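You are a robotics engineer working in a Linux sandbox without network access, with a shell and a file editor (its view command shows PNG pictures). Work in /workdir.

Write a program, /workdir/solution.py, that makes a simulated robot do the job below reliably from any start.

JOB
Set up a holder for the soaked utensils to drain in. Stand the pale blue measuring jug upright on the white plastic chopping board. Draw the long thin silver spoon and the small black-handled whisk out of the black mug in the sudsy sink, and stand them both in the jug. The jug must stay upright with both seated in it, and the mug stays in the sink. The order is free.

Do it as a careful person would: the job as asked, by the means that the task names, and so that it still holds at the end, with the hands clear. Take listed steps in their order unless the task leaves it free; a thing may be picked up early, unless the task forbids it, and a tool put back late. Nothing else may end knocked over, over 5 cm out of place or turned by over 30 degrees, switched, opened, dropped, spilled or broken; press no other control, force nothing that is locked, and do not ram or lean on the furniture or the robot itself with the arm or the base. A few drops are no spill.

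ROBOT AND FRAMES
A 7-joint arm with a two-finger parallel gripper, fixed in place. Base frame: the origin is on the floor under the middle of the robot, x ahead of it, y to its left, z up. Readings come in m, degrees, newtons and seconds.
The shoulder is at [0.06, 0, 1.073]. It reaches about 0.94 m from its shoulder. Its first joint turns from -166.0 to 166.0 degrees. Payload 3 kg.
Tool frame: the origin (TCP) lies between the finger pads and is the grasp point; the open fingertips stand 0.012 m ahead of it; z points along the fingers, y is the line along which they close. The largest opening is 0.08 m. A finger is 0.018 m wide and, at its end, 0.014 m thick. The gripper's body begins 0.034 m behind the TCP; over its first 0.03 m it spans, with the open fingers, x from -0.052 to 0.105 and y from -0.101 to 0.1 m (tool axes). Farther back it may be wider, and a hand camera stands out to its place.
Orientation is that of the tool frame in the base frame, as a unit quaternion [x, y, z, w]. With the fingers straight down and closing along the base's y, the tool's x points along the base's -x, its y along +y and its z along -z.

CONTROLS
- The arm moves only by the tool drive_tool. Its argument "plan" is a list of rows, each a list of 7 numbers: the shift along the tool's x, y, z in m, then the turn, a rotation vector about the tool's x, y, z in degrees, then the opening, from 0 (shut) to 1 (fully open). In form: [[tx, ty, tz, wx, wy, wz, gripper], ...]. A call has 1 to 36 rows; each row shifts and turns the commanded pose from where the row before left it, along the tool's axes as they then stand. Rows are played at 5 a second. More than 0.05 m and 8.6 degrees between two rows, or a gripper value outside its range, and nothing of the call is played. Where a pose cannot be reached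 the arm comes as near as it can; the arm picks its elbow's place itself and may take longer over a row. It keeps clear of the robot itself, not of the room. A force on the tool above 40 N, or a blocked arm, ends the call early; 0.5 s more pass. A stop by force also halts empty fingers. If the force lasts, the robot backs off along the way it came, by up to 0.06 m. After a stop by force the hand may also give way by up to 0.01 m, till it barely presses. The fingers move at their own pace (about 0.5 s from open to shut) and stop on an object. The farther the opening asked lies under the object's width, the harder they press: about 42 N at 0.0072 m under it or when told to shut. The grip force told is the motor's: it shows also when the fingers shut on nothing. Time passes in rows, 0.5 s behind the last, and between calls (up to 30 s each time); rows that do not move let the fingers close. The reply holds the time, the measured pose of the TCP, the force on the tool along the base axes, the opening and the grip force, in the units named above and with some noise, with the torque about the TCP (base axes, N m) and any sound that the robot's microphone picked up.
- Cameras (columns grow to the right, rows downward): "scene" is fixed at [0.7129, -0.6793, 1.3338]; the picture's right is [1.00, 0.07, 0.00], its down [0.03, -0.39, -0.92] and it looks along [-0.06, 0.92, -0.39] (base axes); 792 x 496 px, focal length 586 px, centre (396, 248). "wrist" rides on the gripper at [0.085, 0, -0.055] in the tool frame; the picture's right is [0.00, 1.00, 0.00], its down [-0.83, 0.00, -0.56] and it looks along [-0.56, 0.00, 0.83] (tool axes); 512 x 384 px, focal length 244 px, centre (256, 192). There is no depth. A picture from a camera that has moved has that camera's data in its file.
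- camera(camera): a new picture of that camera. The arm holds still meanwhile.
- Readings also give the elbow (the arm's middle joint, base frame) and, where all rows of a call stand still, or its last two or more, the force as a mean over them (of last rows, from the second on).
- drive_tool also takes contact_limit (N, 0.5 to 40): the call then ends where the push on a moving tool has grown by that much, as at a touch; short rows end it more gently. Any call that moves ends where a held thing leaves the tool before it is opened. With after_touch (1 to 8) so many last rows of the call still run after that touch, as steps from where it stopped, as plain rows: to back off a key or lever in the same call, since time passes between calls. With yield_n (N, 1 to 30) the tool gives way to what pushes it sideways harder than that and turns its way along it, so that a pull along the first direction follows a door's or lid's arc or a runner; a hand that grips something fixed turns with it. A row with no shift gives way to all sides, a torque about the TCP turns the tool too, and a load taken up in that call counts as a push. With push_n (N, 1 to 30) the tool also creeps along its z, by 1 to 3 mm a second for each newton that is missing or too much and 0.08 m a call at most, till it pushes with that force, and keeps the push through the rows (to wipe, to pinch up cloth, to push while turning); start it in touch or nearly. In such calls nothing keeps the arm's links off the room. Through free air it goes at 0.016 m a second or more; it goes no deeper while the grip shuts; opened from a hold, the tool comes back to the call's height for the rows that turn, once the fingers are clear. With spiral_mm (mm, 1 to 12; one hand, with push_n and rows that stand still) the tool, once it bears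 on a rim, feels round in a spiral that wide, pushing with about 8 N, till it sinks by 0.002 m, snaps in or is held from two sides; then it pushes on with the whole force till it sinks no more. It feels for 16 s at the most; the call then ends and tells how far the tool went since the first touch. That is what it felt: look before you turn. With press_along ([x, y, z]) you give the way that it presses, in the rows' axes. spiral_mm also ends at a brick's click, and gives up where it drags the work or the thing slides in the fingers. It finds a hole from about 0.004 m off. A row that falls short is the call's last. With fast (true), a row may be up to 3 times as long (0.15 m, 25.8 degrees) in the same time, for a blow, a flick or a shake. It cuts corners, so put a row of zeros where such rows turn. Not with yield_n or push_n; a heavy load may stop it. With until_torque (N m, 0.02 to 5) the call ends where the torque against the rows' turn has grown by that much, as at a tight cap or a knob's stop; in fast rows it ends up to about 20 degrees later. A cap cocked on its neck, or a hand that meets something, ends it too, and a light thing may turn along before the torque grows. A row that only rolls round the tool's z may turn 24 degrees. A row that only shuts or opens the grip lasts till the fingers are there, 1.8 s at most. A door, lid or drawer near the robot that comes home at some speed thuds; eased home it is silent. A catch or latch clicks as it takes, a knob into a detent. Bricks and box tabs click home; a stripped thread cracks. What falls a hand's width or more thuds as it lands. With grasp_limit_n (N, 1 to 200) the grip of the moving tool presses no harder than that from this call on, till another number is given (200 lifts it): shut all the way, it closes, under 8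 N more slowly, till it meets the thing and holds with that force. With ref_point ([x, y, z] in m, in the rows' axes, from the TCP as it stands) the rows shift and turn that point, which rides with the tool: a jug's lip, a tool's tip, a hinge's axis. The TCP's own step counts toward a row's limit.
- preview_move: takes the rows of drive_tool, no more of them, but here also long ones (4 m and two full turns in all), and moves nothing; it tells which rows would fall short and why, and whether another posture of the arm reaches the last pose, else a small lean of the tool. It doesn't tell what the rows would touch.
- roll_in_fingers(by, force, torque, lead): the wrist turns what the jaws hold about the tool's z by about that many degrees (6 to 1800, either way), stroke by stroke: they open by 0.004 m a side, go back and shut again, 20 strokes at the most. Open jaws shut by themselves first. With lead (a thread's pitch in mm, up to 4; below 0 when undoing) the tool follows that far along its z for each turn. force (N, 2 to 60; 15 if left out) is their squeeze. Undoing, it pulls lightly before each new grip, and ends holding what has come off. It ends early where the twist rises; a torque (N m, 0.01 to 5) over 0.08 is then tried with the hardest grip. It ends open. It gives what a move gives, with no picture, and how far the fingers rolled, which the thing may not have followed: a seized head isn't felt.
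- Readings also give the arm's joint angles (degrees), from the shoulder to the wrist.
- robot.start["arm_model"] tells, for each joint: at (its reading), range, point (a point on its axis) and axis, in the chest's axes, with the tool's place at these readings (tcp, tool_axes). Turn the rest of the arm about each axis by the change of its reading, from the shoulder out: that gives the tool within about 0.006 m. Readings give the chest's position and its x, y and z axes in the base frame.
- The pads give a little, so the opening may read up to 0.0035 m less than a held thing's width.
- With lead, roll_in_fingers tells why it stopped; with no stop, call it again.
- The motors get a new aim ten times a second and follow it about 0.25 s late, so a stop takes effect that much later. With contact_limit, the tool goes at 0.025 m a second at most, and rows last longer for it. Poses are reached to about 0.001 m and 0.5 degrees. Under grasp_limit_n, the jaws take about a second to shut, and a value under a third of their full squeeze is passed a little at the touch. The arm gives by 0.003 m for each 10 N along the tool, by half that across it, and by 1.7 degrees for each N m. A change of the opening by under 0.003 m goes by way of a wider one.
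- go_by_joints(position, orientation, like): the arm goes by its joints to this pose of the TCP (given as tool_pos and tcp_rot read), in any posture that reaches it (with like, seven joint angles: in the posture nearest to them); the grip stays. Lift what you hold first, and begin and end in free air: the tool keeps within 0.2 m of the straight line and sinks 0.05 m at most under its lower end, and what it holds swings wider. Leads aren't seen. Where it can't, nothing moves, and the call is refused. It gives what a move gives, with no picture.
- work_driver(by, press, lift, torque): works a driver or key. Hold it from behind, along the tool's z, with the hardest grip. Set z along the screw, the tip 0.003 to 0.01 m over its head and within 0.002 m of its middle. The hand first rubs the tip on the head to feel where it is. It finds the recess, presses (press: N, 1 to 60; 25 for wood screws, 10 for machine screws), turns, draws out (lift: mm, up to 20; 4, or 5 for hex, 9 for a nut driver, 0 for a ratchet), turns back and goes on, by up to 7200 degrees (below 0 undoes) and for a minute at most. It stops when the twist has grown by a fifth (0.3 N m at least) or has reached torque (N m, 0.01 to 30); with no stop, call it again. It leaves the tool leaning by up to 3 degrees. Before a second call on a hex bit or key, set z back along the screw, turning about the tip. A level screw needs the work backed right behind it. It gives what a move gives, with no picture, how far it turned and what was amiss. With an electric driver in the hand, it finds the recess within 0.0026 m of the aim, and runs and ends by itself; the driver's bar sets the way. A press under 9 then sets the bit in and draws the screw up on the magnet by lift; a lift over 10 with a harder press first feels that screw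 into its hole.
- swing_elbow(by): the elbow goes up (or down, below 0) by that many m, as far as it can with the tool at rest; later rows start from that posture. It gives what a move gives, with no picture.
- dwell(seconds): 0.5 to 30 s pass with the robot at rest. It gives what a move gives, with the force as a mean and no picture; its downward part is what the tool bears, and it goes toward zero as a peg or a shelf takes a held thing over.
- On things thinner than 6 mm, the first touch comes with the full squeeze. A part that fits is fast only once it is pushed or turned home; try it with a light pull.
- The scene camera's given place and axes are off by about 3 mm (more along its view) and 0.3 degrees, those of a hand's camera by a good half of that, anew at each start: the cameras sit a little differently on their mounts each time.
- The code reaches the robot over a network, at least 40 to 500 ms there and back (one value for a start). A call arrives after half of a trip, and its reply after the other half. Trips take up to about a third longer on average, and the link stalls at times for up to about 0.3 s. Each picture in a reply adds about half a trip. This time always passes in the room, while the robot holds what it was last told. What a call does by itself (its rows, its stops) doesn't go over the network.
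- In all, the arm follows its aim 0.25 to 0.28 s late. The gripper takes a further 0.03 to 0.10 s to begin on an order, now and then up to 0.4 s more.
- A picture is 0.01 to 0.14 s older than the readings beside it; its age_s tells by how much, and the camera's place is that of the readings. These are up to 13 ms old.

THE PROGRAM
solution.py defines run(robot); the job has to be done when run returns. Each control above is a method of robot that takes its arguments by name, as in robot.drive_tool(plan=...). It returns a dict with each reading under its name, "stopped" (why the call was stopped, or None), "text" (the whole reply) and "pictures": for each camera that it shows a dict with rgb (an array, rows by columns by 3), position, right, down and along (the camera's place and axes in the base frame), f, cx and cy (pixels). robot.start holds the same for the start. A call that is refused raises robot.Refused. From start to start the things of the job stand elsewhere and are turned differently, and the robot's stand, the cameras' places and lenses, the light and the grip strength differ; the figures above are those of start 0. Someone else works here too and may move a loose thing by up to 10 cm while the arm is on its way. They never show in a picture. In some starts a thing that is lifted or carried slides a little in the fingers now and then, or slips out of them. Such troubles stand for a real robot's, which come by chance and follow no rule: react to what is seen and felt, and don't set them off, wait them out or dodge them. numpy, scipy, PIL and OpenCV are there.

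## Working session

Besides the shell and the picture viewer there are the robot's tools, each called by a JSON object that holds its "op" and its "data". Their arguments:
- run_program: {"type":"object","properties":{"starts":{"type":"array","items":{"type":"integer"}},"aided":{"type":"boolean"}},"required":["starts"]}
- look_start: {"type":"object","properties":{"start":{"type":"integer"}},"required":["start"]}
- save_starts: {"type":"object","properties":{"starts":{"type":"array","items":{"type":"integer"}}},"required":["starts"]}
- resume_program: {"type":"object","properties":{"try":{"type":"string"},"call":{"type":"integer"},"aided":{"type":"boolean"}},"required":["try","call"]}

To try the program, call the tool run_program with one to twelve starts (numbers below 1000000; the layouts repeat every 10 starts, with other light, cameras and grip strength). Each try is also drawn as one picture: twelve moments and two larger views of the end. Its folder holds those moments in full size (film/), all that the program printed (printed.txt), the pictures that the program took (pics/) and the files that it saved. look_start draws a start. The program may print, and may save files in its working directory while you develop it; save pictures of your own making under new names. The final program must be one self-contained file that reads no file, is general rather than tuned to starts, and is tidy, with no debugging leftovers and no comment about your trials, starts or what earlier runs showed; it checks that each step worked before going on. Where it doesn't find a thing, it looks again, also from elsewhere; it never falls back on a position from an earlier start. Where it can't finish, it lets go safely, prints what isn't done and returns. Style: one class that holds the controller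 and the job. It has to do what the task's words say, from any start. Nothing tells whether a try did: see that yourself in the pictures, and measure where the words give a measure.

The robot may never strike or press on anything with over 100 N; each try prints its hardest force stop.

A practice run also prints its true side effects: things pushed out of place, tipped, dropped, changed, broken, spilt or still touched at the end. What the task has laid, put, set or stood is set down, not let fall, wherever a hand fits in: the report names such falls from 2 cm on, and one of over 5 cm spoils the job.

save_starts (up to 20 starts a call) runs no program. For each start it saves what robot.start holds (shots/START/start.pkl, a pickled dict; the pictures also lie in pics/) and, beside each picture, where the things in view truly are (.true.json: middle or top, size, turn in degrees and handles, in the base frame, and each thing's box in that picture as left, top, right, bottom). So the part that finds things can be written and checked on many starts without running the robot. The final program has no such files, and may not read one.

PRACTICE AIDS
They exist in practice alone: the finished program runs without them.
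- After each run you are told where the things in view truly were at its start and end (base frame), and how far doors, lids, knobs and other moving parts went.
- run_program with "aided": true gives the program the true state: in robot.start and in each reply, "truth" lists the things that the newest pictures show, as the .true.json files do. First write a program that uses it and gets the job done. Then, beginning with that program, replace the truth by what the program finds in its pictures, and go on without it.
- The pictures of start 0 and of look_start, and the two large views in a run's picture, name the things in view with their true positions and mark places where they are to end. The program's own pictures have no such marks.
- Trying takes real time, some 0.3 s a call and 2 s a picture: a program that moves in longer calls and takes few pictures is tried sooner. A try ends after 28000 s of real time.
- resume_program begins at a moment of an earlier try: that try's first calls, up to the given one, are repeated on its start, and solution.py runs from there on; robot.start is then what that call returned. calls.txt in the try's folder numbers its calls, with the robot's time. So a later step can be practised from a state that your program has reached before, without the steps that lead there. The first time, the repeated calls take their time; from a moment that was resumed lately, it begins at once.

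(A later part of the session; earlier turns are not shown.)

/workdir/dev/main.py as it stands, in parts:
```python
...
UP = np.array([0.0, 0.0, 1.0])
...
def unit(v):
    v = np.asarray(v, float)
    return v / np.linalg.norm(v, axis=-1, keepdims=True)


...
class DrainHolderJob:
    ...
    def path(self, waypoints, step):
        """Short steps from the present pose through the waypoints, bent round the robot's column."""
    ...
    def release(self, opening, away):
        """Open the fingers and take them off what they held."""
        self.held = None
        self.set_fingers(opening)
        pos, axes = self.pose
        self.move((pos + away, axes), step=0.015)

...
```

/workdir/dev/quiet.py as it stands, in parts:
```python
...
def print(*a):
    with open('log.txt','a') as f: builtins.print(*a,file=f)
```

{"op": "run_program", "data": {"starts": [39,35,1019,49,1199,51,52,53,55,56,57,58]}}

```text
start 39: the program ran to its end; ended at 240 s after 132 calls; force stops 0; side effects: none; picture: runs/028_start39/film.png
truly, at the start (base frame, m): measuring jug middle [-0.002, 0.745, 0.972], turned 141.0 degrees; plastic board middle [0.174, 0.492, 0.905], turned -50.0 degrees; long spoon middle [0.674, 0.539, 0.87], turned -113.0 degrees; small whisk middle [0.666, 0.484, 0.845], turned 129.0 degrees
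truly, at the end (base frame, m): measuring jug middle [0.166, 0.505, 0.983], turned 123.0 degrees; plastic board middle [0.174, 0.492, 0.905], turned -50.0 degrees; long spoon middle [0.128, 0.497, 1.039], turned 7.0 degrees; small whisk middle [0.208, 0.513, 1.016], turned -150.0 degrees; sponge middle [0.385, 0.576, 0.916]
truly, parts that move: top kitchen drawer slides from 0 (shut) to 475 (open) mm: 0 at the start, 0 to 0 on the way, 0 at the end; second kitchen drawer slides from 0 (shut) to 475 (open) mm: 0 at the start, 0 to 0 on the way, 0 at the end; hot tap turns from 0 (shut) to 80 (open) degrees: 0 at the start, 0 to 0 on the way, 0 at the end; tap spout turns from -50 (shut) to 50 (open) degrees: 50 at the start, 50 to 50 on the way, 50 at the end; cold tap turns from 0 (shut) to 80 (open) degrees: 0 at the start, 0 to 0 on the way, 0 at the end; spray bottle trigger turns from 0 (shut) to 20 (open) degrees: -0 at the start, -0 to -0 on the way, -0 at the end
Looking again, as the jug seems to have been moved.
Done: the jug stands on the board with the whisk and the spoon in it.

start 35: the program ran to its end; ended at 187 s after 112 calls; force stops 0; side effects: none; picture: runs/028_start35/film.png
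truly, at the start (base frame, m): measuring jug middle [0.497, 0.507, 0.972], turned 94.0 degrees; plastic board middle [0.532, 0.231, 0.905], turned -97.0 degrees; long spoon middle [0.907, -0.096, 0.87], turned -158.0 degrees; small whisk middle [0.863, -0.128, 0.845], turned 84.0 degrees; sponge middle [0.73, 0.135, 0.916]; scouring pad middle [0.745, 0.255, 0.905]
truly, at the end (base frame, m): measuring jug middle [0.531, 0.247, 0.983], turned 67.0 degrees; plastic board middle [0.532, 0.231, 0.905], turned -97.0 degrees; long spoon middle [0.518, 0.198, 1.016], turned 60.0 degrees; small whisk middle [0.56, 0.223, 1.015], turned 163.0 degrees
truly, parts that move: top kitchen drawer slides from 0 (shut) to 475 (open) mm: 0 at the start, 0 to 0 on the way, 0 at the end; second kitchen drawer slides from 0 (shut) to 475 (open) mm: 0 at the start, 0 to 0 on the way, 0 at the end; hot tap turns from 0 (shut) to 80 (open) degrees: 0 at the start, 0 to 0 on the way, 0 at the end; tap spout turns from -50 (shut) to 50 (open) degrees: 50 at the start, 50 to 50 on the way, 50 at the end; cold tap turns from 0 (shut) to 80 (open) degrees: 0 at the start, 0 to 0 on the way, 0 at the end; spray bottle trigger turns from 0 (shut) to 20 (open) degrees: -0 at the start, -0 to -0 on the way, -0 at the end
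Done: the jug stands on the board with the whisk and the spoon in it.

start 1019: the program ran to its end; ended at 198 s after 114 calls; force stops 0; side effects: none; picture: runs/028_start1019/film.png
truly, at the start (base frame, m): measuring jug middle [-0.002, 0.745, 0.972], turned 141.0 degrees; plastic board middle [0.174, 0.492, 0.905], turned -50.0 degrees; long spoon middle [0.674, 0.539, 0.87], turned -113.0 degrees; small whisk middle [0.666, 0.484, 0.845], turned 129.0 degrees
truly, at the end (base frame, m): measuring jug middle [0.165, 0.506, 0.983], turned 126.0 degrees; plastic board middle [0.174, 0.492, 0.905], turned -50.0 degrees; long spoon middle [0.127, 0.484, 1.039], turned 2.0 degrees; small whisk middle [0.206, 0.518, 1.016], turned -151.0 degrees
truly, parts that move: hot tap turns from 0 (shut) to 80 (open) degrees: 0 at the start, 0 to 0 on the way, 0 at the end; tap spout turns from -50 (shut) to 50 (open) degrees: 50 at the start, 50 to 50 on the way, 50 at the end; cold tap turns from 0 (shut) to 80 (open) degrees: 0 at the start, 0 to 0 on the way, 0 at the end
Done: the jug stands on the board with the whisk and the spoon in it.

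start 49: the program ran to its end; ended at 262 s after 125 calls; force stops 0; side effects: none; picture: runs/028_start49/film.png
truly, at the start (base frame, m): measuring jug middle [-0.002, 0.745, 0.972], turned 141.0 degrees; plastic board middle [0.174, 0.492, 0.905], turned -50.0 degrees; long spoon middle [0.674, 0.538, 0.87], turned -113.0 degrees; small whisk middle [0.666, 0.484, 0.845], turned 129.0 degrees
truly, at the end (base frame, m): measuring jug middle [0.165, 0.505, 0.983], turned 120.0 degrees; plastic board middle [0.174, 0.492, 0.905], turned -50.0 degrees; long spoon middle [0.125, 0.486, 1.039], turned 11.0 degrees; small whisk middle [0.206, 0.512, 1.016], turned -153.0 degrees
truly, parts that move: hot tap turns from 0 (shut) to 80 (open) degrees: 0 at the start, 0 to 0 on the way, 0 at the end; tap spout turns from -50 (shut) to 50 (open) degrees: 50 at the start, 50 to 50 on the way, 50 at the end; cold tap turns from 0 (shut) to 80 (open) degrees: 0 at the start, 0 to 0 on the way, 0 at the end
Looking again, as the jug seems to have been moved.
Done: the jug stands on the board with the whisk and the spoon in it.

start 1199: the program ran to its end; ended at 189 s after 114 calls; force stops 0; side effects: none; picture: runs/028_start1199/film.png
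truly, at the start (base frame, m): measuring jug middle [-0.002, 0.745, 0.972], turned 141.0 degrees; plastic board middle [0.174, 0.492, 0.905], turned -50.0 degrees; long spoon middle [0.674, 0.539, 0.87], turned -113.0 degrees; jug top [0.009, 0.736, 0.904], turned 141.0 degrees; small whisk middle [0.666, 0.484, 0.845], turned 129.0 degrees
truly, at the end (base frame, m): measuring jug middle [0.164, 0.504, 0.983], turned 125.0 degrees; plastic board middle [0.174, 0.492, 0.905], turned -50.0 degrees; long spoon middle [0.198, 0.519, 1.027], turned -135.0 degrees; small whisk middle [0.206, 0.512, 1.016], turned -149.0 degrees
truly, parts that move: top kitchen drawer slides from 0 (shut) to 475 (open) mm: 0 at the start, 0 to 0 on the way, 0 at the end; second kitchen drawer slides from 0 (shut) to 475 (open) mm: 0 at the start, 0 to 0 on the way, 0 at the end; hot tap turns from 0 (shut) to 80 (open) degrees: 0 at the start, 0 to 0 on the way, 0 at the end; tap spout turns from -50 (shut) to 50 (open) degrees: 50 at the start, 50 to 50 on the way, 50 at the end; cold tap turns from 0 (shut) to 80 (open) degrees: 0 at the start, 0 to 0 on the way, 0 at the end; spray bottle trigger turns from 0 (shut) to 20 (open) degrees: -0 at the start, -0 to -0 on the way, -0 at the end
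Done: the jug stands on the board with the whisk and the spoon in it.

start 51: the program ran to its end; ended at 192 s after 105 calls; force stops 0; side effects: none; picture: runs/028_start51/film.png
truly, at the start (base frame, m): measuring jug middle [0.41, 0.748, 0.972], turned 121.0 degrees; plastic board middle [0.416, 0.314, 0.905], turned 88.0 degrees; long spoon middle [0.857, -0.096, 0.87], turned -158.0 degrees; small whisk middle [0.813, -0.128, 0.845], turned 84.0 degrees; sponge middle [0.68, 0.135, 0.916]
truly, at the end (base frame, m): measuring jug middle [0.413, 0.327, 0.983], turned 98.0 degrees; plastic board middle [0.416, 0.314, 0.905], turned 88.0 degrees; long spoon middle [0.402, 0.359, 1.038], turned -78.0 degrees; small whisk middle [0.452, 0.308, 1.015], turned -177.0 degrees
truly, parts that move: top kitchen drawer slides from 0 (shut) to 475 (open) mm: 0 at the start, 0 to 0 on the way, 0 at the end; hot tap turns from 0 (shut) to 80 (open) degrees: 0 at the start, 0 to 0 on the way, 0 at the end; tap spout turns from -50 (shut) to 50 (open) degrees: 50 at the start, 50 to 50 on the way, 50 at the end; cold tap turns from 0 (shut) to 80 (open) degrees: 0 at the start, 0 to 0 on the way, 0 at the end; spray bottle trigger turns from 0 (shut) to 20 (open) degrees: -0 at the start, -0 to -0 on the way, -0 at the end
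Done: the jug stands on the board with the whisk and the spoon in it.

start 52: the program ran to its end; ended at 225 s after 131 calls; force stops 0; side effects: none; picture: runs/028_start52/film.png
truly, at the start (base frame, m): measuring jug middle [0.495, 0.605, 0.972], turned -21.0 degrees; plastic board middle [0.499, 0.216, 0.905], turned 180.0 degrees; long spoon middle [0.907, -0.096, 0.87], turned -158.0 degrees; jug top [0.481, 0.61, 0.904], turned -21.0 degrees; small whisk middle [0.863, -0.128, 0.845], turned 84.0 degrees; sponge middle [0.73, 0.135, 0.916]; scouring pad middle [0.745, 0.255, 0.905]
truly, at the end (base frame, m): measuring jug middle [0.51, 0.205, 0.983], turned -49.0 degrees; plastic board middle [0.499, 0.216, 0.905], turned 180.0 degrees; long spoon middle [0.539, 0.177, 1.041], turned 133.0 degrees; small whisk middle [0.487, 0.216, 1.003], turned 18.0 degrees
truly, parts that move: top kitchen drawer slides from 0 (shut) to 475 (open) mm: 0 at the start, 0 to 0 on the way, 0 at the end; second kitchen drawer slides from 0 (shut) to 475 (open) mm: 0 at the start, 0 to 0 on the way, 0 at the end; hot tap turns from 0 (shut) to 80 (open) degrees: 0 at the start, 0 to 0 on the way, 0 at the end; tap spout turns from -50 (shut) to 50 (open) degrees: 50 at the start, 50 to 50 on the way, 50 at the end; cold tap turns from 0 (shut) to 80 (open) degrees: 0 at the start, 0 to 0 on the way, 0 at the end; spray bottle trigger turns from 0 (shut) to 20 (open) degrees: -0 at the start, -0 to -0 on the way, -0 at the end
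Looking again, as the jug seems to have been moved.
Done: the jug stands on the board with the whisk and the spoon in it.

start 53: the program ran to its end; ended at 239 s after 130 calls; force stops 0; side effects: none; picture: runs/028_start53/film.png
truly, at the start (base frame, m): measuring jug middle [0.392, 0.8, 0.972], turned 142.0 degrees; plastic board middle [0.43, 0.44, 0.905], turned -90.0 degrees; long spoon middle [0.807, 0.154, 0.87], turned -158.0 degrees; small whisk middle [0.763, 0.121, 0.845], turned 84.0 degrees
truly, at the end (base frame, m): measuring jug middle [0.422, 0.452, 0.983], turned 127.0 degrees; plastic board middle [0.43, 0.44, 0.905], turned -90.0 degrees; long spoon middle [0.391, 0.465, 1.038], turned -11.0 degrees; small whisk middle [0.468, 0.441, 1.015], turned -174.0 degrees; sponge middle [0.63, 0.385, 0.916]
truly, parts that move: top kitchen drawer slides from 0 (shut) to 475 (open) mm: 0 at the start, 0 to 0 on the way, 0 at the end; hot tap turns from 0 (shut) to 80 (open) degrees: 0 at the start, 0 to 0 on the way, 0 at the end; tap spout turns from -50 (shut) to 50 (open) degrees: 50 at the start, 50 to 50 on the way, 50 at the end; cold tap turns from 0 (shut) to 80 (open) degrees: 0 at the start, 0 to 0 on the way, 0 at the end; spray bottle trigger turns from 0 (shut) to 20 (open) degrees: -0 at the start, -0 to -0 on the way, -0 at the end
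Looking again, as the jug seems to have been moved.
Done: the jug stands on the board with the whisk and the spoon in it.

start 55: the program ran to its end; ended at 181 s after 109 calls; force stops 0; side effects: none; picture: runs/028_start55/film.png
truly, at the start (base frame, m): measuring jug middle [0.497, 0.506, 0.972], turned 94.0 degrees; plastic board middle [0.532, 0.231, 0.905], turned -97.0 degrees; long spoon middle [0.907, -0.096, 0.87], turned -158.0 degrees; small whisk middle [0.863, -0.129, 0.845], turned 84.0 degrees; sponge middle [0.73, 0.135, 0.916]
truly, at the end (base frame, m): measuring jug middle [0.538, 0.245, 0.983], turned 75.0 degrees; plastic board middle [0.532, 0.231, 0.905], turned -97.0 degrees; long spoon middle [0.513, 0.272, 1.038], turned -51.0 degrees; small whisk middle [0.574, 0.221, 1.016], turned 153.0 degrees; sponge middle [0.73, 0.135, 0.916]; scouring pad middle [0.745, 0.255, 0.905]
truly, parts that move: top kitchen drawer slides from 0 (shut) to 475 (open) mm: 0 at the start, 0 to 0 on the way, 0 at the end; hot tap turns from 0 (shut) to 80 (open) degrees: 0 at the start, 0 to 0 on the way, 0 at the end; tap spout turns from -50 (shut) to 50 (open) degrees: 50 at the start, 50 to 50 on the way, 50 at the end; cold tap turns from 0 (shut) to 80 (open) degrees: 0 at the start, 0 to 0 on the way, 0 at the end
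Done: the jug stands on the board with the whisk and the spoon in it.

start 56: the program ran to its end; ended at 184 s after 106 calls; force stops 0; side effects: none; picture: runs/028_start56/film.png
truly, at the start (base frame, m): measuring jug middle [0.408, 0.574, 0.972], turned -94.0 degrees; plastic board middle [0.435, 0.178, 0.905], turned 93.0 degrees; long spoon middle [0.857, -0.146, 0.87], turned -158.0 degrees; small whisk middle [0.813, -0.178, 0.845], turned 84.0 degrees; mug middle [0.675, 0.58, 0.954], turned 110.0 degrees
truly, at the end (base frame, m): measuring jug middle [0.425, 0.165, 0.983], turned -129.0 degrees; plastic board middle [0.435, 0.178, 0.905], turned 93.0 degrees; long spoon middle [0.413, 0.221, 1.041], turned -74.0 degrees; small whisk middle [0.472, 0.166, 1.016], turned 159.0 degrees
truly, parts that move: top kitchen drawer slides from 0 (shut) to 475 (open) mm: 0 at the start, 0 to 0 on the way, 0 at the end; hot tap turns from 0 (shut) to 80 (open) degrees: 0 at the start, 0 to 0 on the way, 0 at the end; tap spout turns from -50 (shut) to 50 (open) degrees: 50 at the start, 50 to 50 on the way, 50 at the end; cold tap turns from 0 (shut) to 80 (open) degrees: 0 at the start, 0 to 0 on the way, 0 at the end
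Done: the jug stands on the board with the whisk and the spoon in it.

start 57: the program ran to its end; ended at 195 s after 115 calls; force stops 0; side effects: none; picture: runs/028_start57/film.png
truly, at the start (base frame, m): measuring jug middle [0.782, 0.035, 0.972], turned 154.0 degrees; plastic board middle [0.476, -0.199, 0.905], turned -124.0 degrees; long spoon middle [0.538, -0.745, 0.87], turned 157.0 degrees; small whisk middle [0.484, -0.736, 0.845], turned 39.0 degrees
truly, at the end (base frame, m): measuring jug middle [0.467, -0.185, 0.983], turned 126.0 degrees; plastic board middle [0.476, -0.199, 0.905], turned -124.0 degrees; long spoon middle [0.485, -0.148, 1.041], turned -117.0 degrees; small whisk middle [0.492, -0.237, 1.016], turned 94.0 degrees
truly, parts that move: top kitchen drawer slides from 0 (shut) to 475 (open) mm: 0 at the start, 0 to 0 on the way, 0 at the end; second kitchen drawer slides from 0 (shut) to 475 (open) mm: 0 at the start, 0 to 0 on the way, 0 at the end; hot tap turns from 0 (shut) to 80 (open) degrees: 0 at the start, 0 to 0 on the way, 0 at the end; tap spout turns from -50 (shut) to 50 (open) degrees: 50 at the start, 50 to 50 on the way, 50 at the end; cold tap turns from 0 (shut) to 80 (open) degrees: 0 at the start, 0 to 0 on the way, 0 at the end; spray bottle trigger turns from 0 (shut) to 20 (open) degrees: -0 at the start, -0 to -0 on the way, -0 at the end
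Done: the jug stands on the board with the whisk and the spoon in it.

start 58: the program ran to its end; ended at 223 s after 111 calls; force stops 0; side effects: none; picture: runs/028_start58/film.png
truly, at the start (base frame, m): measuring jug middle [0.816, 0.079, 0.972], turned 61.0 degrees; plastic board middle [0.581, -0.146, 0.905], turned 38.0 degrees; long spoon middle [0.609, -0.674, 0.87], turned 157.0 degrees; small whisk middle [0.555, -0.666, 0.845], turned 39.0 degrees; scouring pad middle [0.742, -0.311, 0.905]
truly, at the end (base frame, m): measuring jug middle [0.591, -0.137, 0.983], turned 42.0 degrees; plastic board middle [0.581, -0.146, 0.905], turned 38.0 degrees; long spoon middle [0.612, -0.169, 1.029], turned 146.0 degrees; small whisk middle [0.602, -0.178, 1.016], turned 114.0 degrees
truly, parts that move: hot tap turns from 0 (shut) to 80 (open) degrees: 0 at the start, 0 to 0 on the way, 0 at the end; tap spout turns from -50 (shut) to 50 (open) degrees: 50 at the start, 50 to 50 on the way, 50 at the end; cold tap turns from 0 (shut) to 80 (open) degrees: 0 at the start, 0 to 0 on the way, 0 at the end
Done: the jug stands on the board with the whisk and the spoon in it.
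```

```bash
cd /workdir/dev; python3 summ2.py 028; for s in 39 49 52 53; do echo == $s; grep -n -B2 'check_jug RAISED' ../runs/028_start$s/log.txt | cut -c1-200; grep find_jug ../runs/028_start$s/log.txt | cut -c1-120 | head -8; done; ls ../runs/028_start35/film
```

```text
028_start1019
m29.75 dz=-1c m42 dz=-1c 
028_start1199
m30 dz=-1c m40 dz=-2c 
028_start35
m43.75 m44.25 dz=-1c m65.4 m65.4 dz=1c 
028_start39
!jug seems to have been moved') m29.45 dz=-4c m44.25 m44.25 dz=-3c 
028_start49
!jug seems to have been moved') m29 dz=-4c m43.5 dz=-4c 
028_start51
m26 m25.5 dz=-6c m42.5 dz=-1c 
028_start52
!jug seems to have been moved') m38.25 m38.25 dz=4c m58.75 m58.75 dz=2c 
028_start53
!jug seems to have been moved') m30 dz=-4c m37.5 m38 dz=-3c 
028_start55
m27.75 dz=-2c m65 m65.5 dz=1c 
028_start56
m31 dz=-6c m41 dz=-2c 
028_start57
m42.5 dz=-5c m70 dz=1c 
028_start58
m30 dz=-2c m73.5 m74.25 dz=-4c 
== 39
36-25 camera wrist
37-  find_jug -> {base=[0.003, 0.7955, 0.9] handle=140 score=0.533} [0.2s]
38:  check_jug RAISED Setback('the jug seems to have been moved')
  find_jug -> {base=[0.015, 0.7295, 0.9055] handle=64 score=0.717} [0.7s]
  find_jug -> {base=[0.0105, 0.7375, 0.9] handle=140 score=0.6971} [0.7s]
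  find_jug -> {base=[0.0105, 0.7355, 0.9] handle=140 score=0.6741} [0.2s]
  find_jug -> {base=[0.003, 0.7955, 0.9] handle=140 score=0.533} [0.2s]
  find_jug -> {base=[0.0035, 0.7955, 0.9] handle=140 score=0.7685} [0.7s]
  find_jug -> {base=[0.004, 0.794, 0.9] handle=140 score=0.7593} [0.2s]
  find_jug -> {base=[0.0035, 0.796, 0.9] handle=140 score=0.7113} [0.6s]
  find_jug -> {base=[0.0035, 0.7945, 0.9] handle=140 score=0.7033} [0.2s]
== 49
32-23 camera wrist
33-  find_jug -> {base=[-0.0355, 0.7895, 0.9] handle=140 score=0.6439} [0.2s]
34:  check_jug RAISED Setback('the jug seems to have been moved')
  find_jug -> {base=[0.0135, 0.7325, 0.9055] handle=64 score=0.7137} [1.0s]
  find_jug -> {base=[0.0105, 0.7365, 0.9] handle=140 score=0.7098} [0.6s]
  find_jug -> {base=[0.0095, 0.7355, 0.9] handle=140 score=0.6821} [0.2s]
  find_jug -> {base=[-0.0355, 0.7895, 0.9] handle=140 score=0.6439} [0.2s]
  find_jug -> {base=[-0.035, 0.7895, 0.9] handle=144 score=0.7778} [1.1s]
  find_jug -> {base=[-0.0355, 0.7885, 0.9] handle=144 score=0.6776} [2.8s]
  find_jug -> {base=[-0.0355, 0.7895, 0.9] handle=144 score=0.7225} [0.8s]
  find_jug -> {base=[-0.036, 0.789, 0.9] handle=140 score=0.7163} [0.3s]
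== 52
31-20 camera wrist
32-  find_jug -> {base=[0.5095, 0.55, 0.9] handle=336 score=0.4931} [0.3s]
33:  check_jug RAISED Setback('the jug seems to have been moved')
  find_jug -> {base=[0.4815, 0.608, 0.9055] handle=340 score=0.7007} [0.9s]
  find_jug -> {base=[0.4825, 0.611, 0.9] handle=340 score=0.5468} [0.6s]
  find_jug -> {base=[0.4835, 0.611, 0.9] handle=336 score=0.5915} [0.2s]
  find_jug -> {base=[0.482, 0.6105, 0.9] handle=340 score=0.4875} [0.2s]
  find_jug -> {base=[0.5095, 0.55, 0.9] handle=336 score=0.4931} [0.3s]
  find_jug -> {base=[0.509, 0.5495, 0.9] handle=340 score=0.5494} [0.9s]
  find_jug -> {base=[0.5105, 0.5495, 0.9] handle=0 score=0.6614} [0.2s]
  find_jug -> {base=[0.5095, 0.5495, 0.9] handle=336 score=0.573} [0.5s]
== 53
28-19 camera wrist
29-  find_jug -> {base=[0.454, 0.7605, 0.9] handle=144 score=0.2371} [0.2s]
30:  check_jug RAISED Setback('the jug seems to have been moved')
  find_jug -> {base=[0.399, 0.7815, 0.9055] handle=140 score=0.7428} [0.9s]
  find_jug -> {base=[0.4035, 0.7905, 0.9] handle=144 score=0.6282} [0.5s]
  find_jug -> {base=[0.4035, 0.791, 0.9] handle=140 score=0.6753} [0.2s]
  find_jug -> {base=[0.454, 0.7605, 0.9] handle=144 score=0.2371} [0.2s]
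  find_jug -> {base=[0.454, 0.7615, 0.9] handle=140 score=0.6386} [0.8s]
  find_jug -> {base=[0.454, 0.7625, 0.9] handle=140 score=0.6826} [0.2s]
  find_jug -> {base=[0.4545, 0.7615, 0.9] handle=144 score=0.6207} [0.6s]
  find_jug -> {base=[0.4545, 0.762, 0.9] handle=140 score=0.6599} [0.2s]
00_0s.png
01_23s.png
02_40s.png
03_50s.png
04_68s.png
05_84s.png
06_92s.png
07_109s.png
08_131s.png
09_148s.png
10_160s.png
11_187s.png
```

View /workdir/runs/028_start35/film.png

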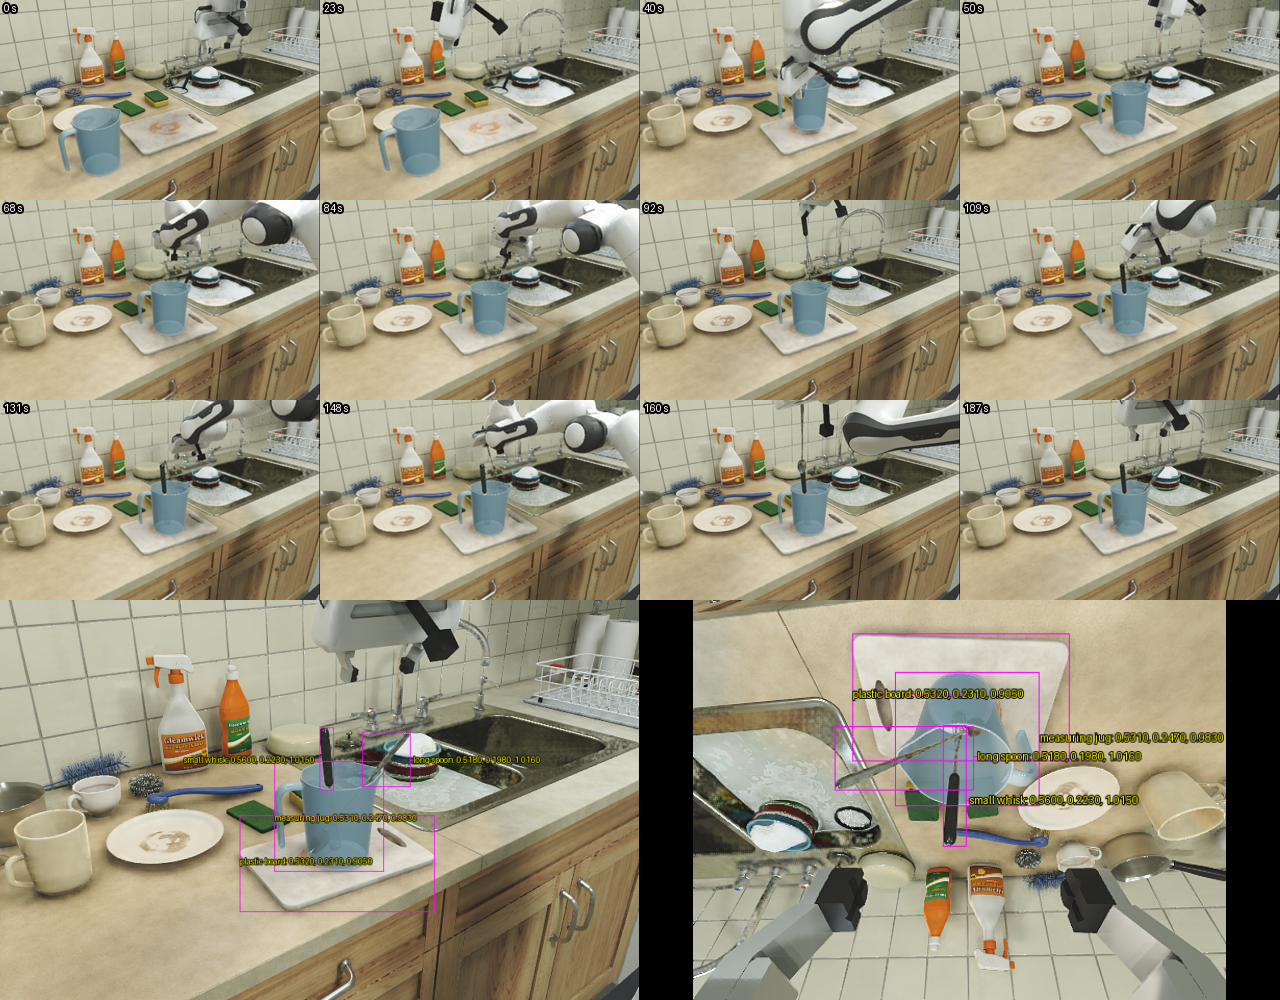

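View /workdir/runs/028_start1199/film.png

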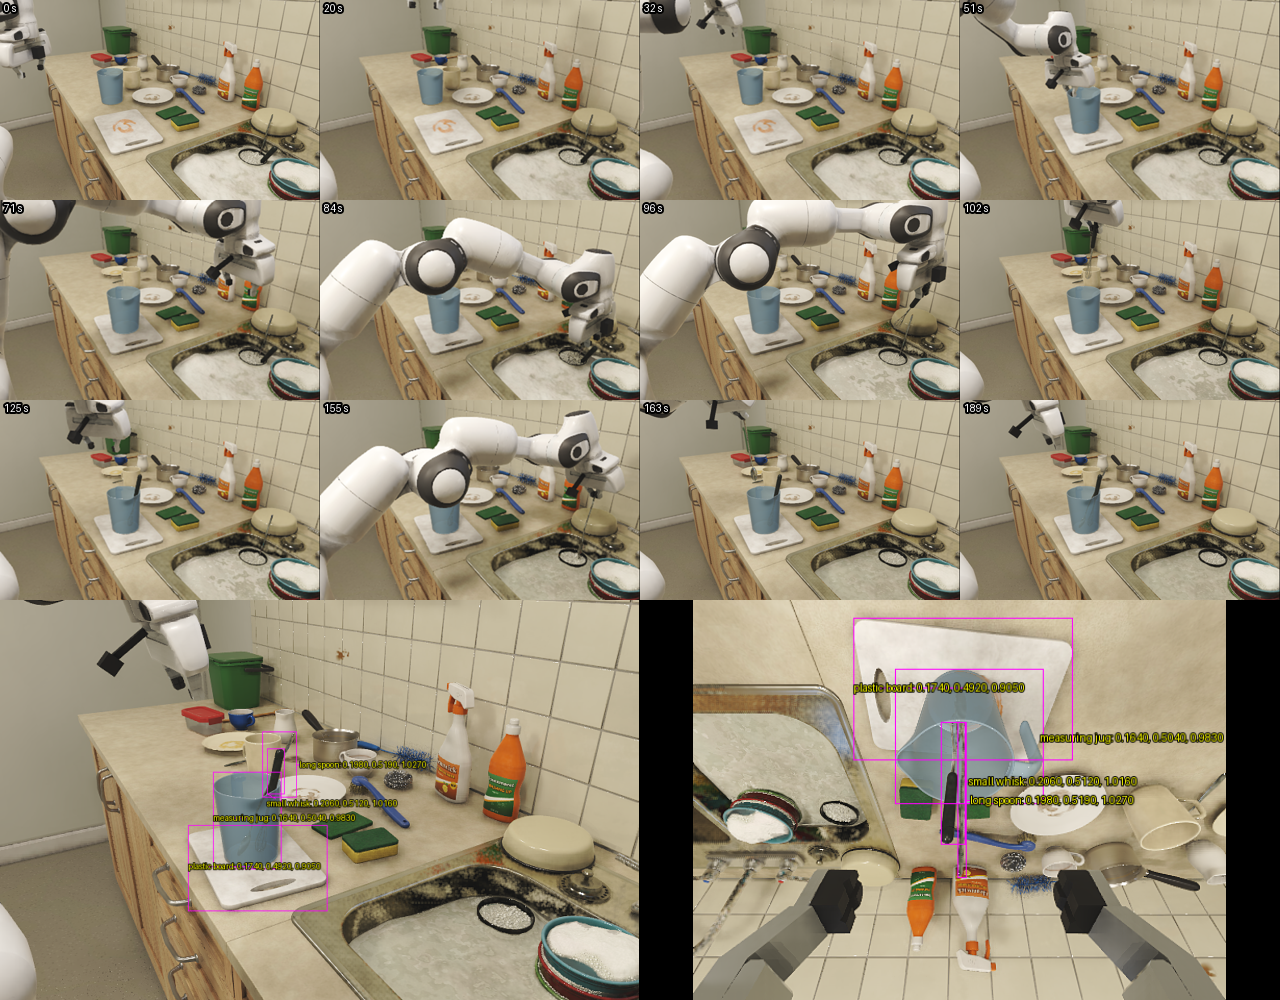

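```bash
cd /workdir; ls runs/028_start35; for s in 35 1199 58 52 55 57 51; do echo == $s; grep -E 'plan_seat|find_standing|plan_draw|measure_held' runs/028_start$s/log.txt | cut -c1-190 | tail -7; done
```

```text
calls.txt
film
film.png
log.txt
pics
printed.txt
solution.py
== 35
  plan_draw spoon -> ([0.9385, -0.0825, 0.9511] z[0.64, -0.16, -0.75]y[0.09, 0.99, -0.13] 60) [0.2s]
  plan_seat -> ([0.5063, 0.2941, 1.1264] z[0.77, 0.25, -0.59]y[-0.44, 0.87, -0.21] [0.5034, 0.2411, 0.915]) [0.9s]
  measure_held -> 65.4 [0.1s]
  plan_seat -> ([0.497, 0.2854, 1.1304] z[0.93, -0.1, -0.34]y[0.06, 0.99, -0.13] [0.5122, 0.2554, 0.915]) [0.9s]
  measure_held -> 65.4 [0.1s]
  find_standing whisk -> {foot=[0.5331, 0.2325, 0.9126] axis=[0.2566, -0.0744, 0.9636] tip=[0.5857, 0.2173, 1.1101] score=0.952} [0.4s]
  find_standing spoon -> {foot=[0.5568, 0.2686, 0.9194] axis=[-0.3486, -0.4876, 0.8004] tip=[0.469, 0.1457, 1.1211] score=0.2853} [0.6s]
== 1199
  find_standing whisk -> {foot=[0.1853, 0.4981, 0.914] axis=[0.2114, 0.1187, 0.9702] tip=[0.2286, 0.5224, 1.1129] score=0.9468} [0.4s]
  find_standing spoon -> {foot=[0.6556, 0.5021, 0.748] axis=[0.1469, 0.2946, 0.9443] tip=[0.6926, 0.5764, 0.986] score=0.6564} [0.5s]
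  plan_draw spoon -> ([0.6876, 0.5663, 0.9539] z[0.36, 0.17, -0.92]y[-0.66, 0.74, -0.13] 40) [0.2s]
  plan_seat -> ([0.1179, 0.4902, 1.1304] z[0.42, 0.57, -0.71]y[-0.87, 0.47, -0.13] [0.1515, 0.4913, 0.915]) [1.0s]
  measure_held -> 40 [0.1s]
  find_standing whisk -> {foot=[0.1874, 0.4994, 0.9135] axis=[0.1991, 0.1142, 0.9733] tip=[0.2282, 0.5229, 1.1131] score=0.9248} [0.4s]
  find_standing spoon -> {foot=[0.1537, 0.4924, 0.9078] axis=[0.3443, 0.2576, 0.9028] tip=[0.2404, 0.5573, 1.1353] score=0.3118} [0.5s]
== 58
  plan_draw spoon -> ([0.6384, -0.6878, 0.9531] z[0.43, -0.64, -0.63]y[0.76, 0.64, -0.13] 70) [0.2s]
  plan_seat -> ([0.6099, -0.0919, 1.1264] z[0.83, -0.34, -0.44]y[0.27, 0.94, -0.21] [0.5719, -0.129, 0.915]) [1.0s]
  measure_held -> 73.5 [0.1s]
  plan_seat -> ([0.6099, -0.0919, 1.1264] z[0.77, -0.55, -0.33]y[0.5, 0.83, -0.24] [0.5719, -0.129, 0.915]) [1.0s]
  measure_held -> 74.25 [0.1s]
  find_standing whisk -> {foot=[0.5907, -0.1548, 0.9126] axis=[0.1006, -0.2204, 0.9702] tip=[0.6113, -0.2, 1.1115] score=0.9424} [0.5s]
  find_standing spoon -> {foot=[0.5719, -0.1277, 0.9132] axis=[0.3331, -0.2946, 0.8957] tip=[0.6559, -0.2019, 1.1389] score=0.5183} [0.7s]
== 52
  plan_draw spoon -> ([0.9363, -0.0848, 0.9554] z[0.61, -0.17, -0.78]y[0.1, 0.99, -0.14] 55) [0.3s]
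  plan_seat -> ([0.5404, 0.1736, 1.1304] z[0.4, 0.74, -0.53]y[-0.82, 0.55, 0.15] [0.5183, 0.1989, 0.915]) [0.9s]
  measure_held -> 58.75 [0.1s]
  plan_seat -> ([0.5404, 0.1736, 1.1304] z[0.43, 0.77, -0.48]y[-0.82, 0.55, 0.15] [0.5183, 0.1989, 0.915]) [0.8s]
  measure_held -> 58.75 [0.1s]
  find_standing whisk -> {foot=[0.5355, 0.2406, 0.9167] axis=[-0.4848, -0.2123, 0.8485] tip=[0.4361, 0.1971, 1.0906] score=0.7009} [0.4s]
  find_standing spoon -> {foot=[0.5194, 0.198, 0.9116] axis=[0.1366, -0.1315, 0.9819] tip=[0.5538, 0.1649, 1.159] score=0.6298} [0.6s]
== 55
  plan_draw spoon -> ([0.939, -0.0858, 0.9542] z[0.64, -0.18, -0.75]y[0.1, 0.98, -0.15] 60) [0.2s]
  plan_seat -> ([0.5284, 0.2861, 1.1304] z[0.8, 0.29, -0.53]y[-0.43, 0.89, -0.15] [0.5346, 0.2531, 0.915]) [0.9s]
  measure_held -> 65 [0.1s]
  plan_seat -> ([0.5284, 0.2861, 1.1304] z[0.9, 0.1, -0.42]y[-0.18, 0.97, -0.15] [0.5346, 0.2531, 0.915]) [0.9s]
  measure_held -> 65.5 [0.1s]
  find_standing whisk -> {foot=[0.5613, 0.2301, 0.9145] axis=[0.155, -0.0983, 0.983] tip=[0.5931, 0.2099, 1.116] score=0.9507} [0.3s]
  find_standing spoon -> {foot=[0.5403, 0.2445, 0.914] axis=[-0.1823, 0.2287, 0.9563] tip=[0.4944, 0.3022, 1.155] score=0.5815} [0.6s]
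== 57
  find_standing whisk -> {foot=[0.4856, -0.2075, 0.9145] axis=[0.0517, -0.2405, 0.9693] tip=[0.4962, -0.2568, 1.1132] score=0.9201} [0.5s]
  find_standing spoon -> {foot=[0.501, -0.7275, 0.7495] axis=[0.3041, -0.1251, 0.9444] tip=[0.5776, -0.759, 0.9874] score=0.7365} [0.5s]
  plan_draw spoon -> ([0.5673, -0.7548, 0.9553] z[0.36, -0.73, -0.58]y[0.81, 0.55, -0.19] 70) [0.1s]
  plan_seat -> ([0.4866, -0.1388, 1.1304] z[0.07, -0.98, -0.2]y[1.0, 0.08, -0.04] [0.4807, -0.1719, 0.915]) [0.7s]
  measure_held -> 70 [0.1s]
  find_standing whisk -> {foot=[0.4857, -0.2085, 0.9145] axis=[0.0477, -0.2337, 0.9711] tip=[0.4955, -0.2564, 1.1136] score=0.923} [0.4s]
  find_standing spoon -> {foot=[0.4768, -0.1589, 0.9155] axis=[0.0752, 0.1219, 0.9897] tip=[0.4958, -0.1282, 1.1649] score=0.5093} [0.5s]
== 51
  find_standing whisk -> {foot=[0.4299, 0.3076, 0.914] axis=[0.2299, 0.004, 0.9732] tip=[0.477, 0.3084, 1.1135] score=0.9834} [0.4s]
  find_standing spoon -> {foot=[0.8161, -0.1062, 0.7499] axis=[0.3291, 0.0977, 0.9392] tip=[0.899, -0.0816, 0.9866] score=0.7286} [0.6s]
  plan_draw spoon -> ([0.8878, -0.085, 0.9546] z[0.35, -0.17, -0.92]y[0.1, 0.99, -0.14] 40) [0.4s]
  plan_seat -> ([0.3905, 0.3642, 1.1304] z[0.54, 0.31, -0.78]y[-0.65, 0.74, -0.15] [0.4054, 0.334, 0.915]) [0.8s]
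  measure_held -> 42.5 [0.1s]
  find_standing whisk -> {foot=[0.4321, 0.3098, 0.914] axis=[0.2155, -0.0112, 0.9764] tip=[0.4763, 0.3075, 1.1142] score=0.9849} [0.4s]
  find_standing spoon -> {foot=[0.4012, 0.3123, 0.9178] axis=[-0.0265, 0.3151, 0.9487] tip=[0.3945, 0.3917, 1.1569] score=0.7625} [0.6s]
```

```bash
cd /workdir/dev; cat > summ3.py <<'E'
import sys,re,glob,numpy as np,os
R=[]
for d in sorted(sum((glob.glob('/workdir/runs/'+p+'*') for p in sys.argv[1:]),[])):
    if not os.path.exists(d+'/log.txt'): continue
    name=None; plan=None; done=False
    for l in open(d+'/log.txt'):
        if l.startswith('  plan_draw') or l.startswith('  plan_pick'): name=l.split()[1]
        if l.startswith('  find_jug'): base=np.array(eval(re.search(r'base=(\[.*?\])',l).group(1))) if not plan else base
        if l.startswith('  plan_seat') and 'RAISED' not in l:
            v=[np.array(eval(x)) for x in re.findall(r'\[[-\d., e]+\]',l)[:4]]; plan=v
        if l.startswith('  seat') and 'None' in l: done=True
        if done and l.startswith('  find_standing '+name):
            ax=np.array(eval(re.search(r'axis=(\[.*?\])',l).group(1))); ft=np.array(eval(re.search(r'foot=(\[.*?\])',l).group(1))); sc=float(re.search(r'score=([-\d.]+)',l).group(1))
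            pa=plan[0]-plan[3]; pa/=np.linalg.norm(pa); h=pa[:2]/np.linalg.norm(pa[:2]); z=plan[1]
            R.append((name,d[14:],np.degrees(np.arccos(pa[2])),np.degrees(np.arccos(ax[2])),np.degrees(np.arccos(pa@ax)),1000*np.linalg.norm((ft-plan[3])[:2]),sc,np.degrees(np.arctan2(z[0]*h[1]-z[1]*h[0],z[:2]@h))))
            done=False; plan=None
for r in sorted(R,key=lambda r:(r[0],round(r[2]),r[4])):
    print(r[0][0],r[1][:3]+r[1][9:],'%.0f>%.0f dev%.0f ft%.0f s%.2f h%.0f'%r[2:],end=' | ')
E
python3 summ3.py 009 011 028
```

```text
s 02856 9>9 dev1 ft8 s0.61 h141 | s 01146 9>8 dev1 ft12 s0.44 h167 | s 02852 9>11 dev2 ft1 s0.63 h-110 | s 02857 9>8 dev3 ft14 s0.51 h166 | s 00916 9>9 dev3 ft12 s0.46 h167 | s 01143 9>12 dev4 ft4 s0.33 h131 | s 01147 9>13 dev5 ft4 s0.48 h150 | s 02849 9>14 dev6 ft14 s0.48 h99 | s 01149 9>15 dev7 ft9 s0.56 h83 | s 02853 9>14 dev7 ft5 s0.51 h101 | s 0281019 9>15 dev7 ft23 s0.43 h114 | s 00917 9>12 dev7 ft4 s0.56 h107 | s 00918 9>16 dev7 ft12 s0.34 h137 | s 02839 9>15 dev8 ft11 s0.54 h99 | s 01140 9>15 dev8 ft10 s0.56 h109 | s 01141 9>14 dev9 ft8 s0.57 h102 | s 00913 9>16 dev10 ft11 s0.36 h101 | s 02855 9>17 dev10 ft10 s0.58 h94 | s 02851 9>18 dev11 ft22 s0.76 h86 | s 01148 9>20 dev13 ft30 s0.32 h136 | s 00914 9>25 dev16 ft44 s0.23 h102 | s 0092 9>29 dev20 ft55 s0.32 h137 | s 01144 9>30 dev24 ft61 s0.23 h130 | s 0096 9>29 dev25 ft38 s0.48 h101 | s 0281199 9>25 dev33 ft2 s0.31 h128 | s 01119 9>30 dev37 ft16 s0.54 h114 | s 00915 9>34 dev41 ft18 s0.21 h110 | s 02835 9>37 dev42 ft47 s0.29 h123 | s 00911 9>37 dev43 ft40 s0.52 h102 | s 01142 14>20 dev6 ft11 s0.58 h54 | s 01145 14>21 dev7 ft9 s0.56 h69 | s 01150 14>22 dev9 ft16 s0.38 h-180 | s 00912 14>31 dev26 ft22 s0.48 h55 | s 02858 14>26 dev29 ft1 s0.52 h80 | s 00910 14>30 dev29 ft16 s0.49 h71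 | w 00916 12>12 dev1 ft2 s0.94 h-61 | w 01142 12>13 dev1 ft1 s0.94 h-66 | w 01145 12>13 dev1 ft9 s0.96 h-60 | w 00913 12>12 dev1 ft6 s0.95 h-61 | w 01149 12>12 dev2 ft8 s0.95 h-64 | w 02855 12>11 dev2 ft8 s0.95 h-64 | w 02851 12>13 dev2 ft5 s0.98 h-69 | w 02853 12>13 dev2 ft1 s0.95 h-64 | w 02858 12>13 dev2 ft4 s0.94 h-65 | w 02835 12>14 dev2 ft7 s0.95 h-56 | w 0092 12>14 dev2 ft2 s0.93 h-60 | w 0281019 12>11 dev2 ft8 s0.95 h-65 | w 01141 12>12 dev2 ft8 s0.98 h-61 | w 00910 12>14 dev2 ft3 s0.95 h-63 | w 00915 12>11 dev2 ft8 s0.95 h-60 | w 01143 12>14 dev2 ft5 s0.94 h-65 | w 0281199 12>14 dev2 ft0 s0.95 h-65 | w 00912 12>12 dev3 ft7 s0.91 h-60 | w 02849 12>14 dev3 ft2 s0.95 h-65 | w 02857 12>14 dev3 ft5 s0.92 h-72 | w 01144 12>14 dev3 ft3 s0.99 h-65 | w 01146 12>15 dev3 ft3 s0.94 h-65 | w 01150 12>10 dev3 ft12 s0.95 h-65 | w 02856 12>15 dev4 ft6 s0.93 h-65 | w 01119 12>15 dev4 ft2 s0.95 h-61 | w 01140 12>17 dev6 ft5 s0.94 h-65 | w 00911 12>18 dev9 ft10 s0.99 h-61 | w 01147 12>20 dev10 ft8 s0.61 h-61 | w 0096 12>22 dev11 ft22 s0.93 h-22 | w 00917 12>33 dev22 ft57 s0.95 h-61 | w 00918 12>31 dev37 ft30 s0.71 h-61 | w 01148 12>31 dev37 ft31 s0.66 h-39 | w 00914 12>32 dev41 ft36 s0.65 h-61 | w 02839 12>12 devnan ft4 s0.96 h-64 | w 02852 12>32 dev41 ft36 s0.68 h-59 | /workdir/dev/summ3.py:15: RuntimeWarning: invalid value encountered in arccos
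  R.append((name,d[14:],np.degrees(np.arccos(pa[2])),np.degrees(np.arccos(ax[2])),np.degrees(np.arccos(pa@ax)),1000*np.linalg.norm((ft-plan[3])[:2]),sc,np.degrees(np.arctan2(z[0]*h[1]-z[1]*h[0],z[:2]@h))))
```

```bash
cd /workdir; for r in 028_start35 028_start1199 028_start58 028_start52; do echo == $r; grep -B3 '^  seat' runs/$r/log.txt | cut -c1-215; done; grep -n '' runs/028_start35/calls.txt | sed -n '96,102p' | cut -c1-150
```

```text
== 028_start35
64 drive_tool 30 {'contact_limit': 2.5} t 106.0 [0.5665, 0.2188, 1.0877] F [-0.4, 0.2, 0.0] T [-0.01, 0.06, 0.03] o 0.0149 24.9 q [23, -11, 1, 141, 30, 17, -26] stopped in row 18: the force on the tool changed by as
65 drive_tool 1 {'grasp_limit_n': 200} t 107.0 [0.5665, 0.2189, 1.0876] F [0.3, 0.0, 0.2] T [-0.02, -0.02, 0.03] o 0.0358 0.0 q [23, -11, 1, 141, 30, 17, -26]  
66 drive_tool 5  t 108.7 [0.557, 0.2047, 1.1446] F [0.1, -0.2, 0.4] T [0.01, -0.02, -0.02] o 0.0358 0.0 q [20, -18, 2, 140, 24, 26, -21]  
  seat -> None [3.5s]
--
101 drive_tool 31 {'contact_limit': 2.5} t 172.6 [0.4979, 0.2857, 1.1311] F [0.5, 0.6, 0.8] T [0.03, 0.04, -0.04] o 0.0095 25.2 q [-33, -49, 62, 147, -60, 4, 98] stopped in row 18: the force on the tool changed by a
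102 drive_tool 1 {'grasp_limit_n': 200} t 173.6 [0.4979, 0.2855, 1.1312] F [-0.8, -0.2, 0.3] T [-0.01, 0.03, -0.02] o 0.0302 0.0 q [-34, -49, 62, 147, -60, 3, 98]  
103 drive_tool 5  t 175.2 [0.4624, 0.2936, 1.1782] F [0.6, 0.1, -0.5] T [-0.01, 0.01, 0.0] o 0.0302 0.1 q [-15, -45, 50, 148, -55, 15, 88]  
  seat -> None [2.6s]
== 028_start1199
69 drive_tool 31 {'contact_limit': 2.5} t 114.8 [0.216, 0.5176, 1.0873] F [0.2, -0.2, 0.7] T [-0.02, 0.01, -0.02] o 0.0152 42.9 q [66, -11, 6, 135, 19, 36, -17] stopped in row 18: the force on the tool changed by as
70 drive_tool 1 {'grasp_limit_n': 200} t 115.8 [0.216, 0.5176, 1.0873] F [0.2, 0.3, 0.3] T [-0.01, 0.04, 0.03] o 0.0362 0.1 q [66, -11, 6, 135, 19, 36, -17]  
71 drive_tool 5  t 117.3 [0.2231, 0.5081, 1.1461] F [-0.3, 0.6, -0.2] T [-0.01, -0.02, -0.05] o 0.0362 0.1 q [64, -15, 6, 131, 17, 45, -16]  
  seat -> None [1.5s]
--
103 drive_tool 30 {'contact_limit': 2.5} t 176.3 [0.1187, 0.4904, 1.1281] F [0.2, -0.1, 1.2] T [-0.02, -0.05, -0.02] o 0.0028 42.9 q [56, -29, 28, 151, -29, 18, 45] stopped in row 17: the force on the tool changed b
104 drive_tool 1 {'grasp_limit_n': 200} t 177.3 [0.1187, 0.4904, 1.1282] F [-0.4, 0.3, 0.5] T [0.01, -0.01, -0.02] o 0.0307 0.1 q [56, -29, 28, 151, -29, 18, 45]  
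105 drive_tool 5  t 178.9 [0.1018, 0.4715, 1.1819] F [0.1, 0.1, -0.2] T [0.0, 0.05, 0.06] o 0.0307 0.0 q [64, -36, 23, 149, -22, 27, 38]  
  seat -> None [1.4s]
== 028_start58
59 drive_tool 30 {'contact_limit': 2.5} t 124.1 [0.6062, -0.189, 1.0865] F [0.8, 0.5, 0.2] T [0.06, 0.05, 0.03] o 0.0146 32.3 q [-30, -4, 9, 128, 18, 36, -15] stopped in row 18: the force on the tool changed by as m
60 drive_tool 1 {'grasp_limit_n': 200} t 125.4 [0.6062, -0.189, 1.0865] F [0.4, 1.3, 1.4] T [0.0, 0.02, 0.04] o 0.0357 0.1 q [-30, -4, 9, 128, 18, 36, -15]  
61 drive_tool 5  t 127.2 [0.5961, -0.1949, 1.1449] F [-0.3, 1.0, -0.6] T [-0.02, 0.01, -0.02] o 0.0357 0.1 q [-30, -9, 8, 124, 16, 45, -14]  
  seat -> None [1.2s]
--
96 drive_tool 31 {'contact_limit': 2.5} t 201.1 [0.6106, -0.0927, 1.1229] F [0.1, 0.0, 0.6] T [-0.06, 0.03, 0.01] o 0.0025 31.6 q [-88, -42, 83, 149, 20, -20, 16] stopped in row 20: the force on the tool changed by 
97 drive_tool 1 {'grasp_limit_n': 200} t 202.3 [0.6106, -0.0927, 1.123] F [-1.1, 0.0, 0.7] T [-0.03, -0.02, 0.01] o 0.0296 0.0 q [-88, -42, 83, 149, 20, -20, 16]  
98 drive_tool 5  t 204.2 [0.5878, -0.0657, 1.1715] F [0.6, 0.3, -0.7] T [0.02, 0.0, -0.01] o 0.0296 0.0 q [-73, -47, 71, 151, 21, -11, 13]  
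  seat -> None [3.0s]
== 028_start52
82 drive_tool 30 {'contact_limit': 2.5} t 141.9 [0.5475, 0.203, 1.0926] F [-0.1, 0.8, 0.9] T [0.03, 0.06, 0.03] o 0.0147 25.0 q [15, -15, 7, 142, 26, 25, -23] stopped in row 15: the force on the tool changed by as m
83 drive_tool 1 {'grasp_limit_n': 200} t 143.0 [0.5475, 0.203, 1.0926] F [-0.2, -0.1, 0.2] T [0.01, 0.01, -0.02] o 0.0357 0.1 q [15, -15, 7, 142, 26, 25, -23]  
84 drive_tool 5  t 144.6 [0.5415, 0.1901, 1.1511] F [0.0, 0.5, -0.7] T [0.01, 0.01, 0.03] o 0.0357 0.0 q [13, -21, 7, 139, 23, 35, -20]  
  seat -> None [2.2s]
--
118 drive_tool 30 {'contact_limit': 2.5} t 207.2 [0.5399, 0.1729, 1.1329] F [0.3, 0.2, 0.4] T [0.03, 0.0, 0.03] o 0.0026 24.1 q [-13, -22, 22, 144, 87, 50, -100] stopped in row 16: the force on the tool changed by a
119 drive_tool 1 {'grasp_limit_n': 200} t 208.2 [0.5392, 0.1738, 1.1327] F [0.8, -0.2, 0.0] T [0.01, -0.03, 0.01] o 0.0298 0.0 q [-13, -23, 22, 144, 87, 50, -100]  
120 drive_tool 5  t 209.8 [0.5279, 0.1415, 1.1835] F [-0.1, 0.2, -0.7] T [0.01, 0.01, 0.0] o 0.0298 0.1 q [-15, -29, 17, 143, 80, 57, -93]  
  seat -> None [2.5s]
96:96 156.4 s camera
97:97 160.3 s drive_tool
98:98 160.4 s camera
99:99 161.6 s drive_tool
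100:100 168.4 s drive_tool
101:101 172.6 s drive_tool
102:102 173.6 s drive_tool
```

```bash
cd /workdir/dev; grep -h -B1 'grip spoon' ../runs/0{09,11,16,28}*/log.txt | grep -o ' o [0-9.]*' | sort | uniq -c | tr '\n' ' '; cat > exp.py <<'E'

def run(robot):
    job = DrainHolderJob(robot)
    o = robot.start['opening']; goal = 0.036 if o > 0.012 else 0.03
    steps = np.arange(o + 0.004, goal, 0.0035)
    job.state = robot.drive_tool(plan=[[0.0] * 6 + [float(s) / 0.08] for s in steps for _ in range(2)], grasp_limit_n=200)
    print(job.state['time_s'] - robot.start['time_s'])
    pos, axes = job.pose
    job.release(goal, unit(UP - axes[:, 2]) * 0.06)
    robot.dwell(seconds=2)
    robot.camera(camera='wrist')
E
cat main.py exp.py > ../solution.py
```

```text
      3  o 0.0023       2  o 0.0024       2  o 0.0025       7  o 0.0026       3  o 0.0027       2  o 0.0028       1  o 0.0084       2  o 0.0086       3  o 0.0087       3  o 0.0089       5  o 0.009       3  o 0.0091       4  o 0.0092       1  o 0.0093       1  o 0.0095 
```

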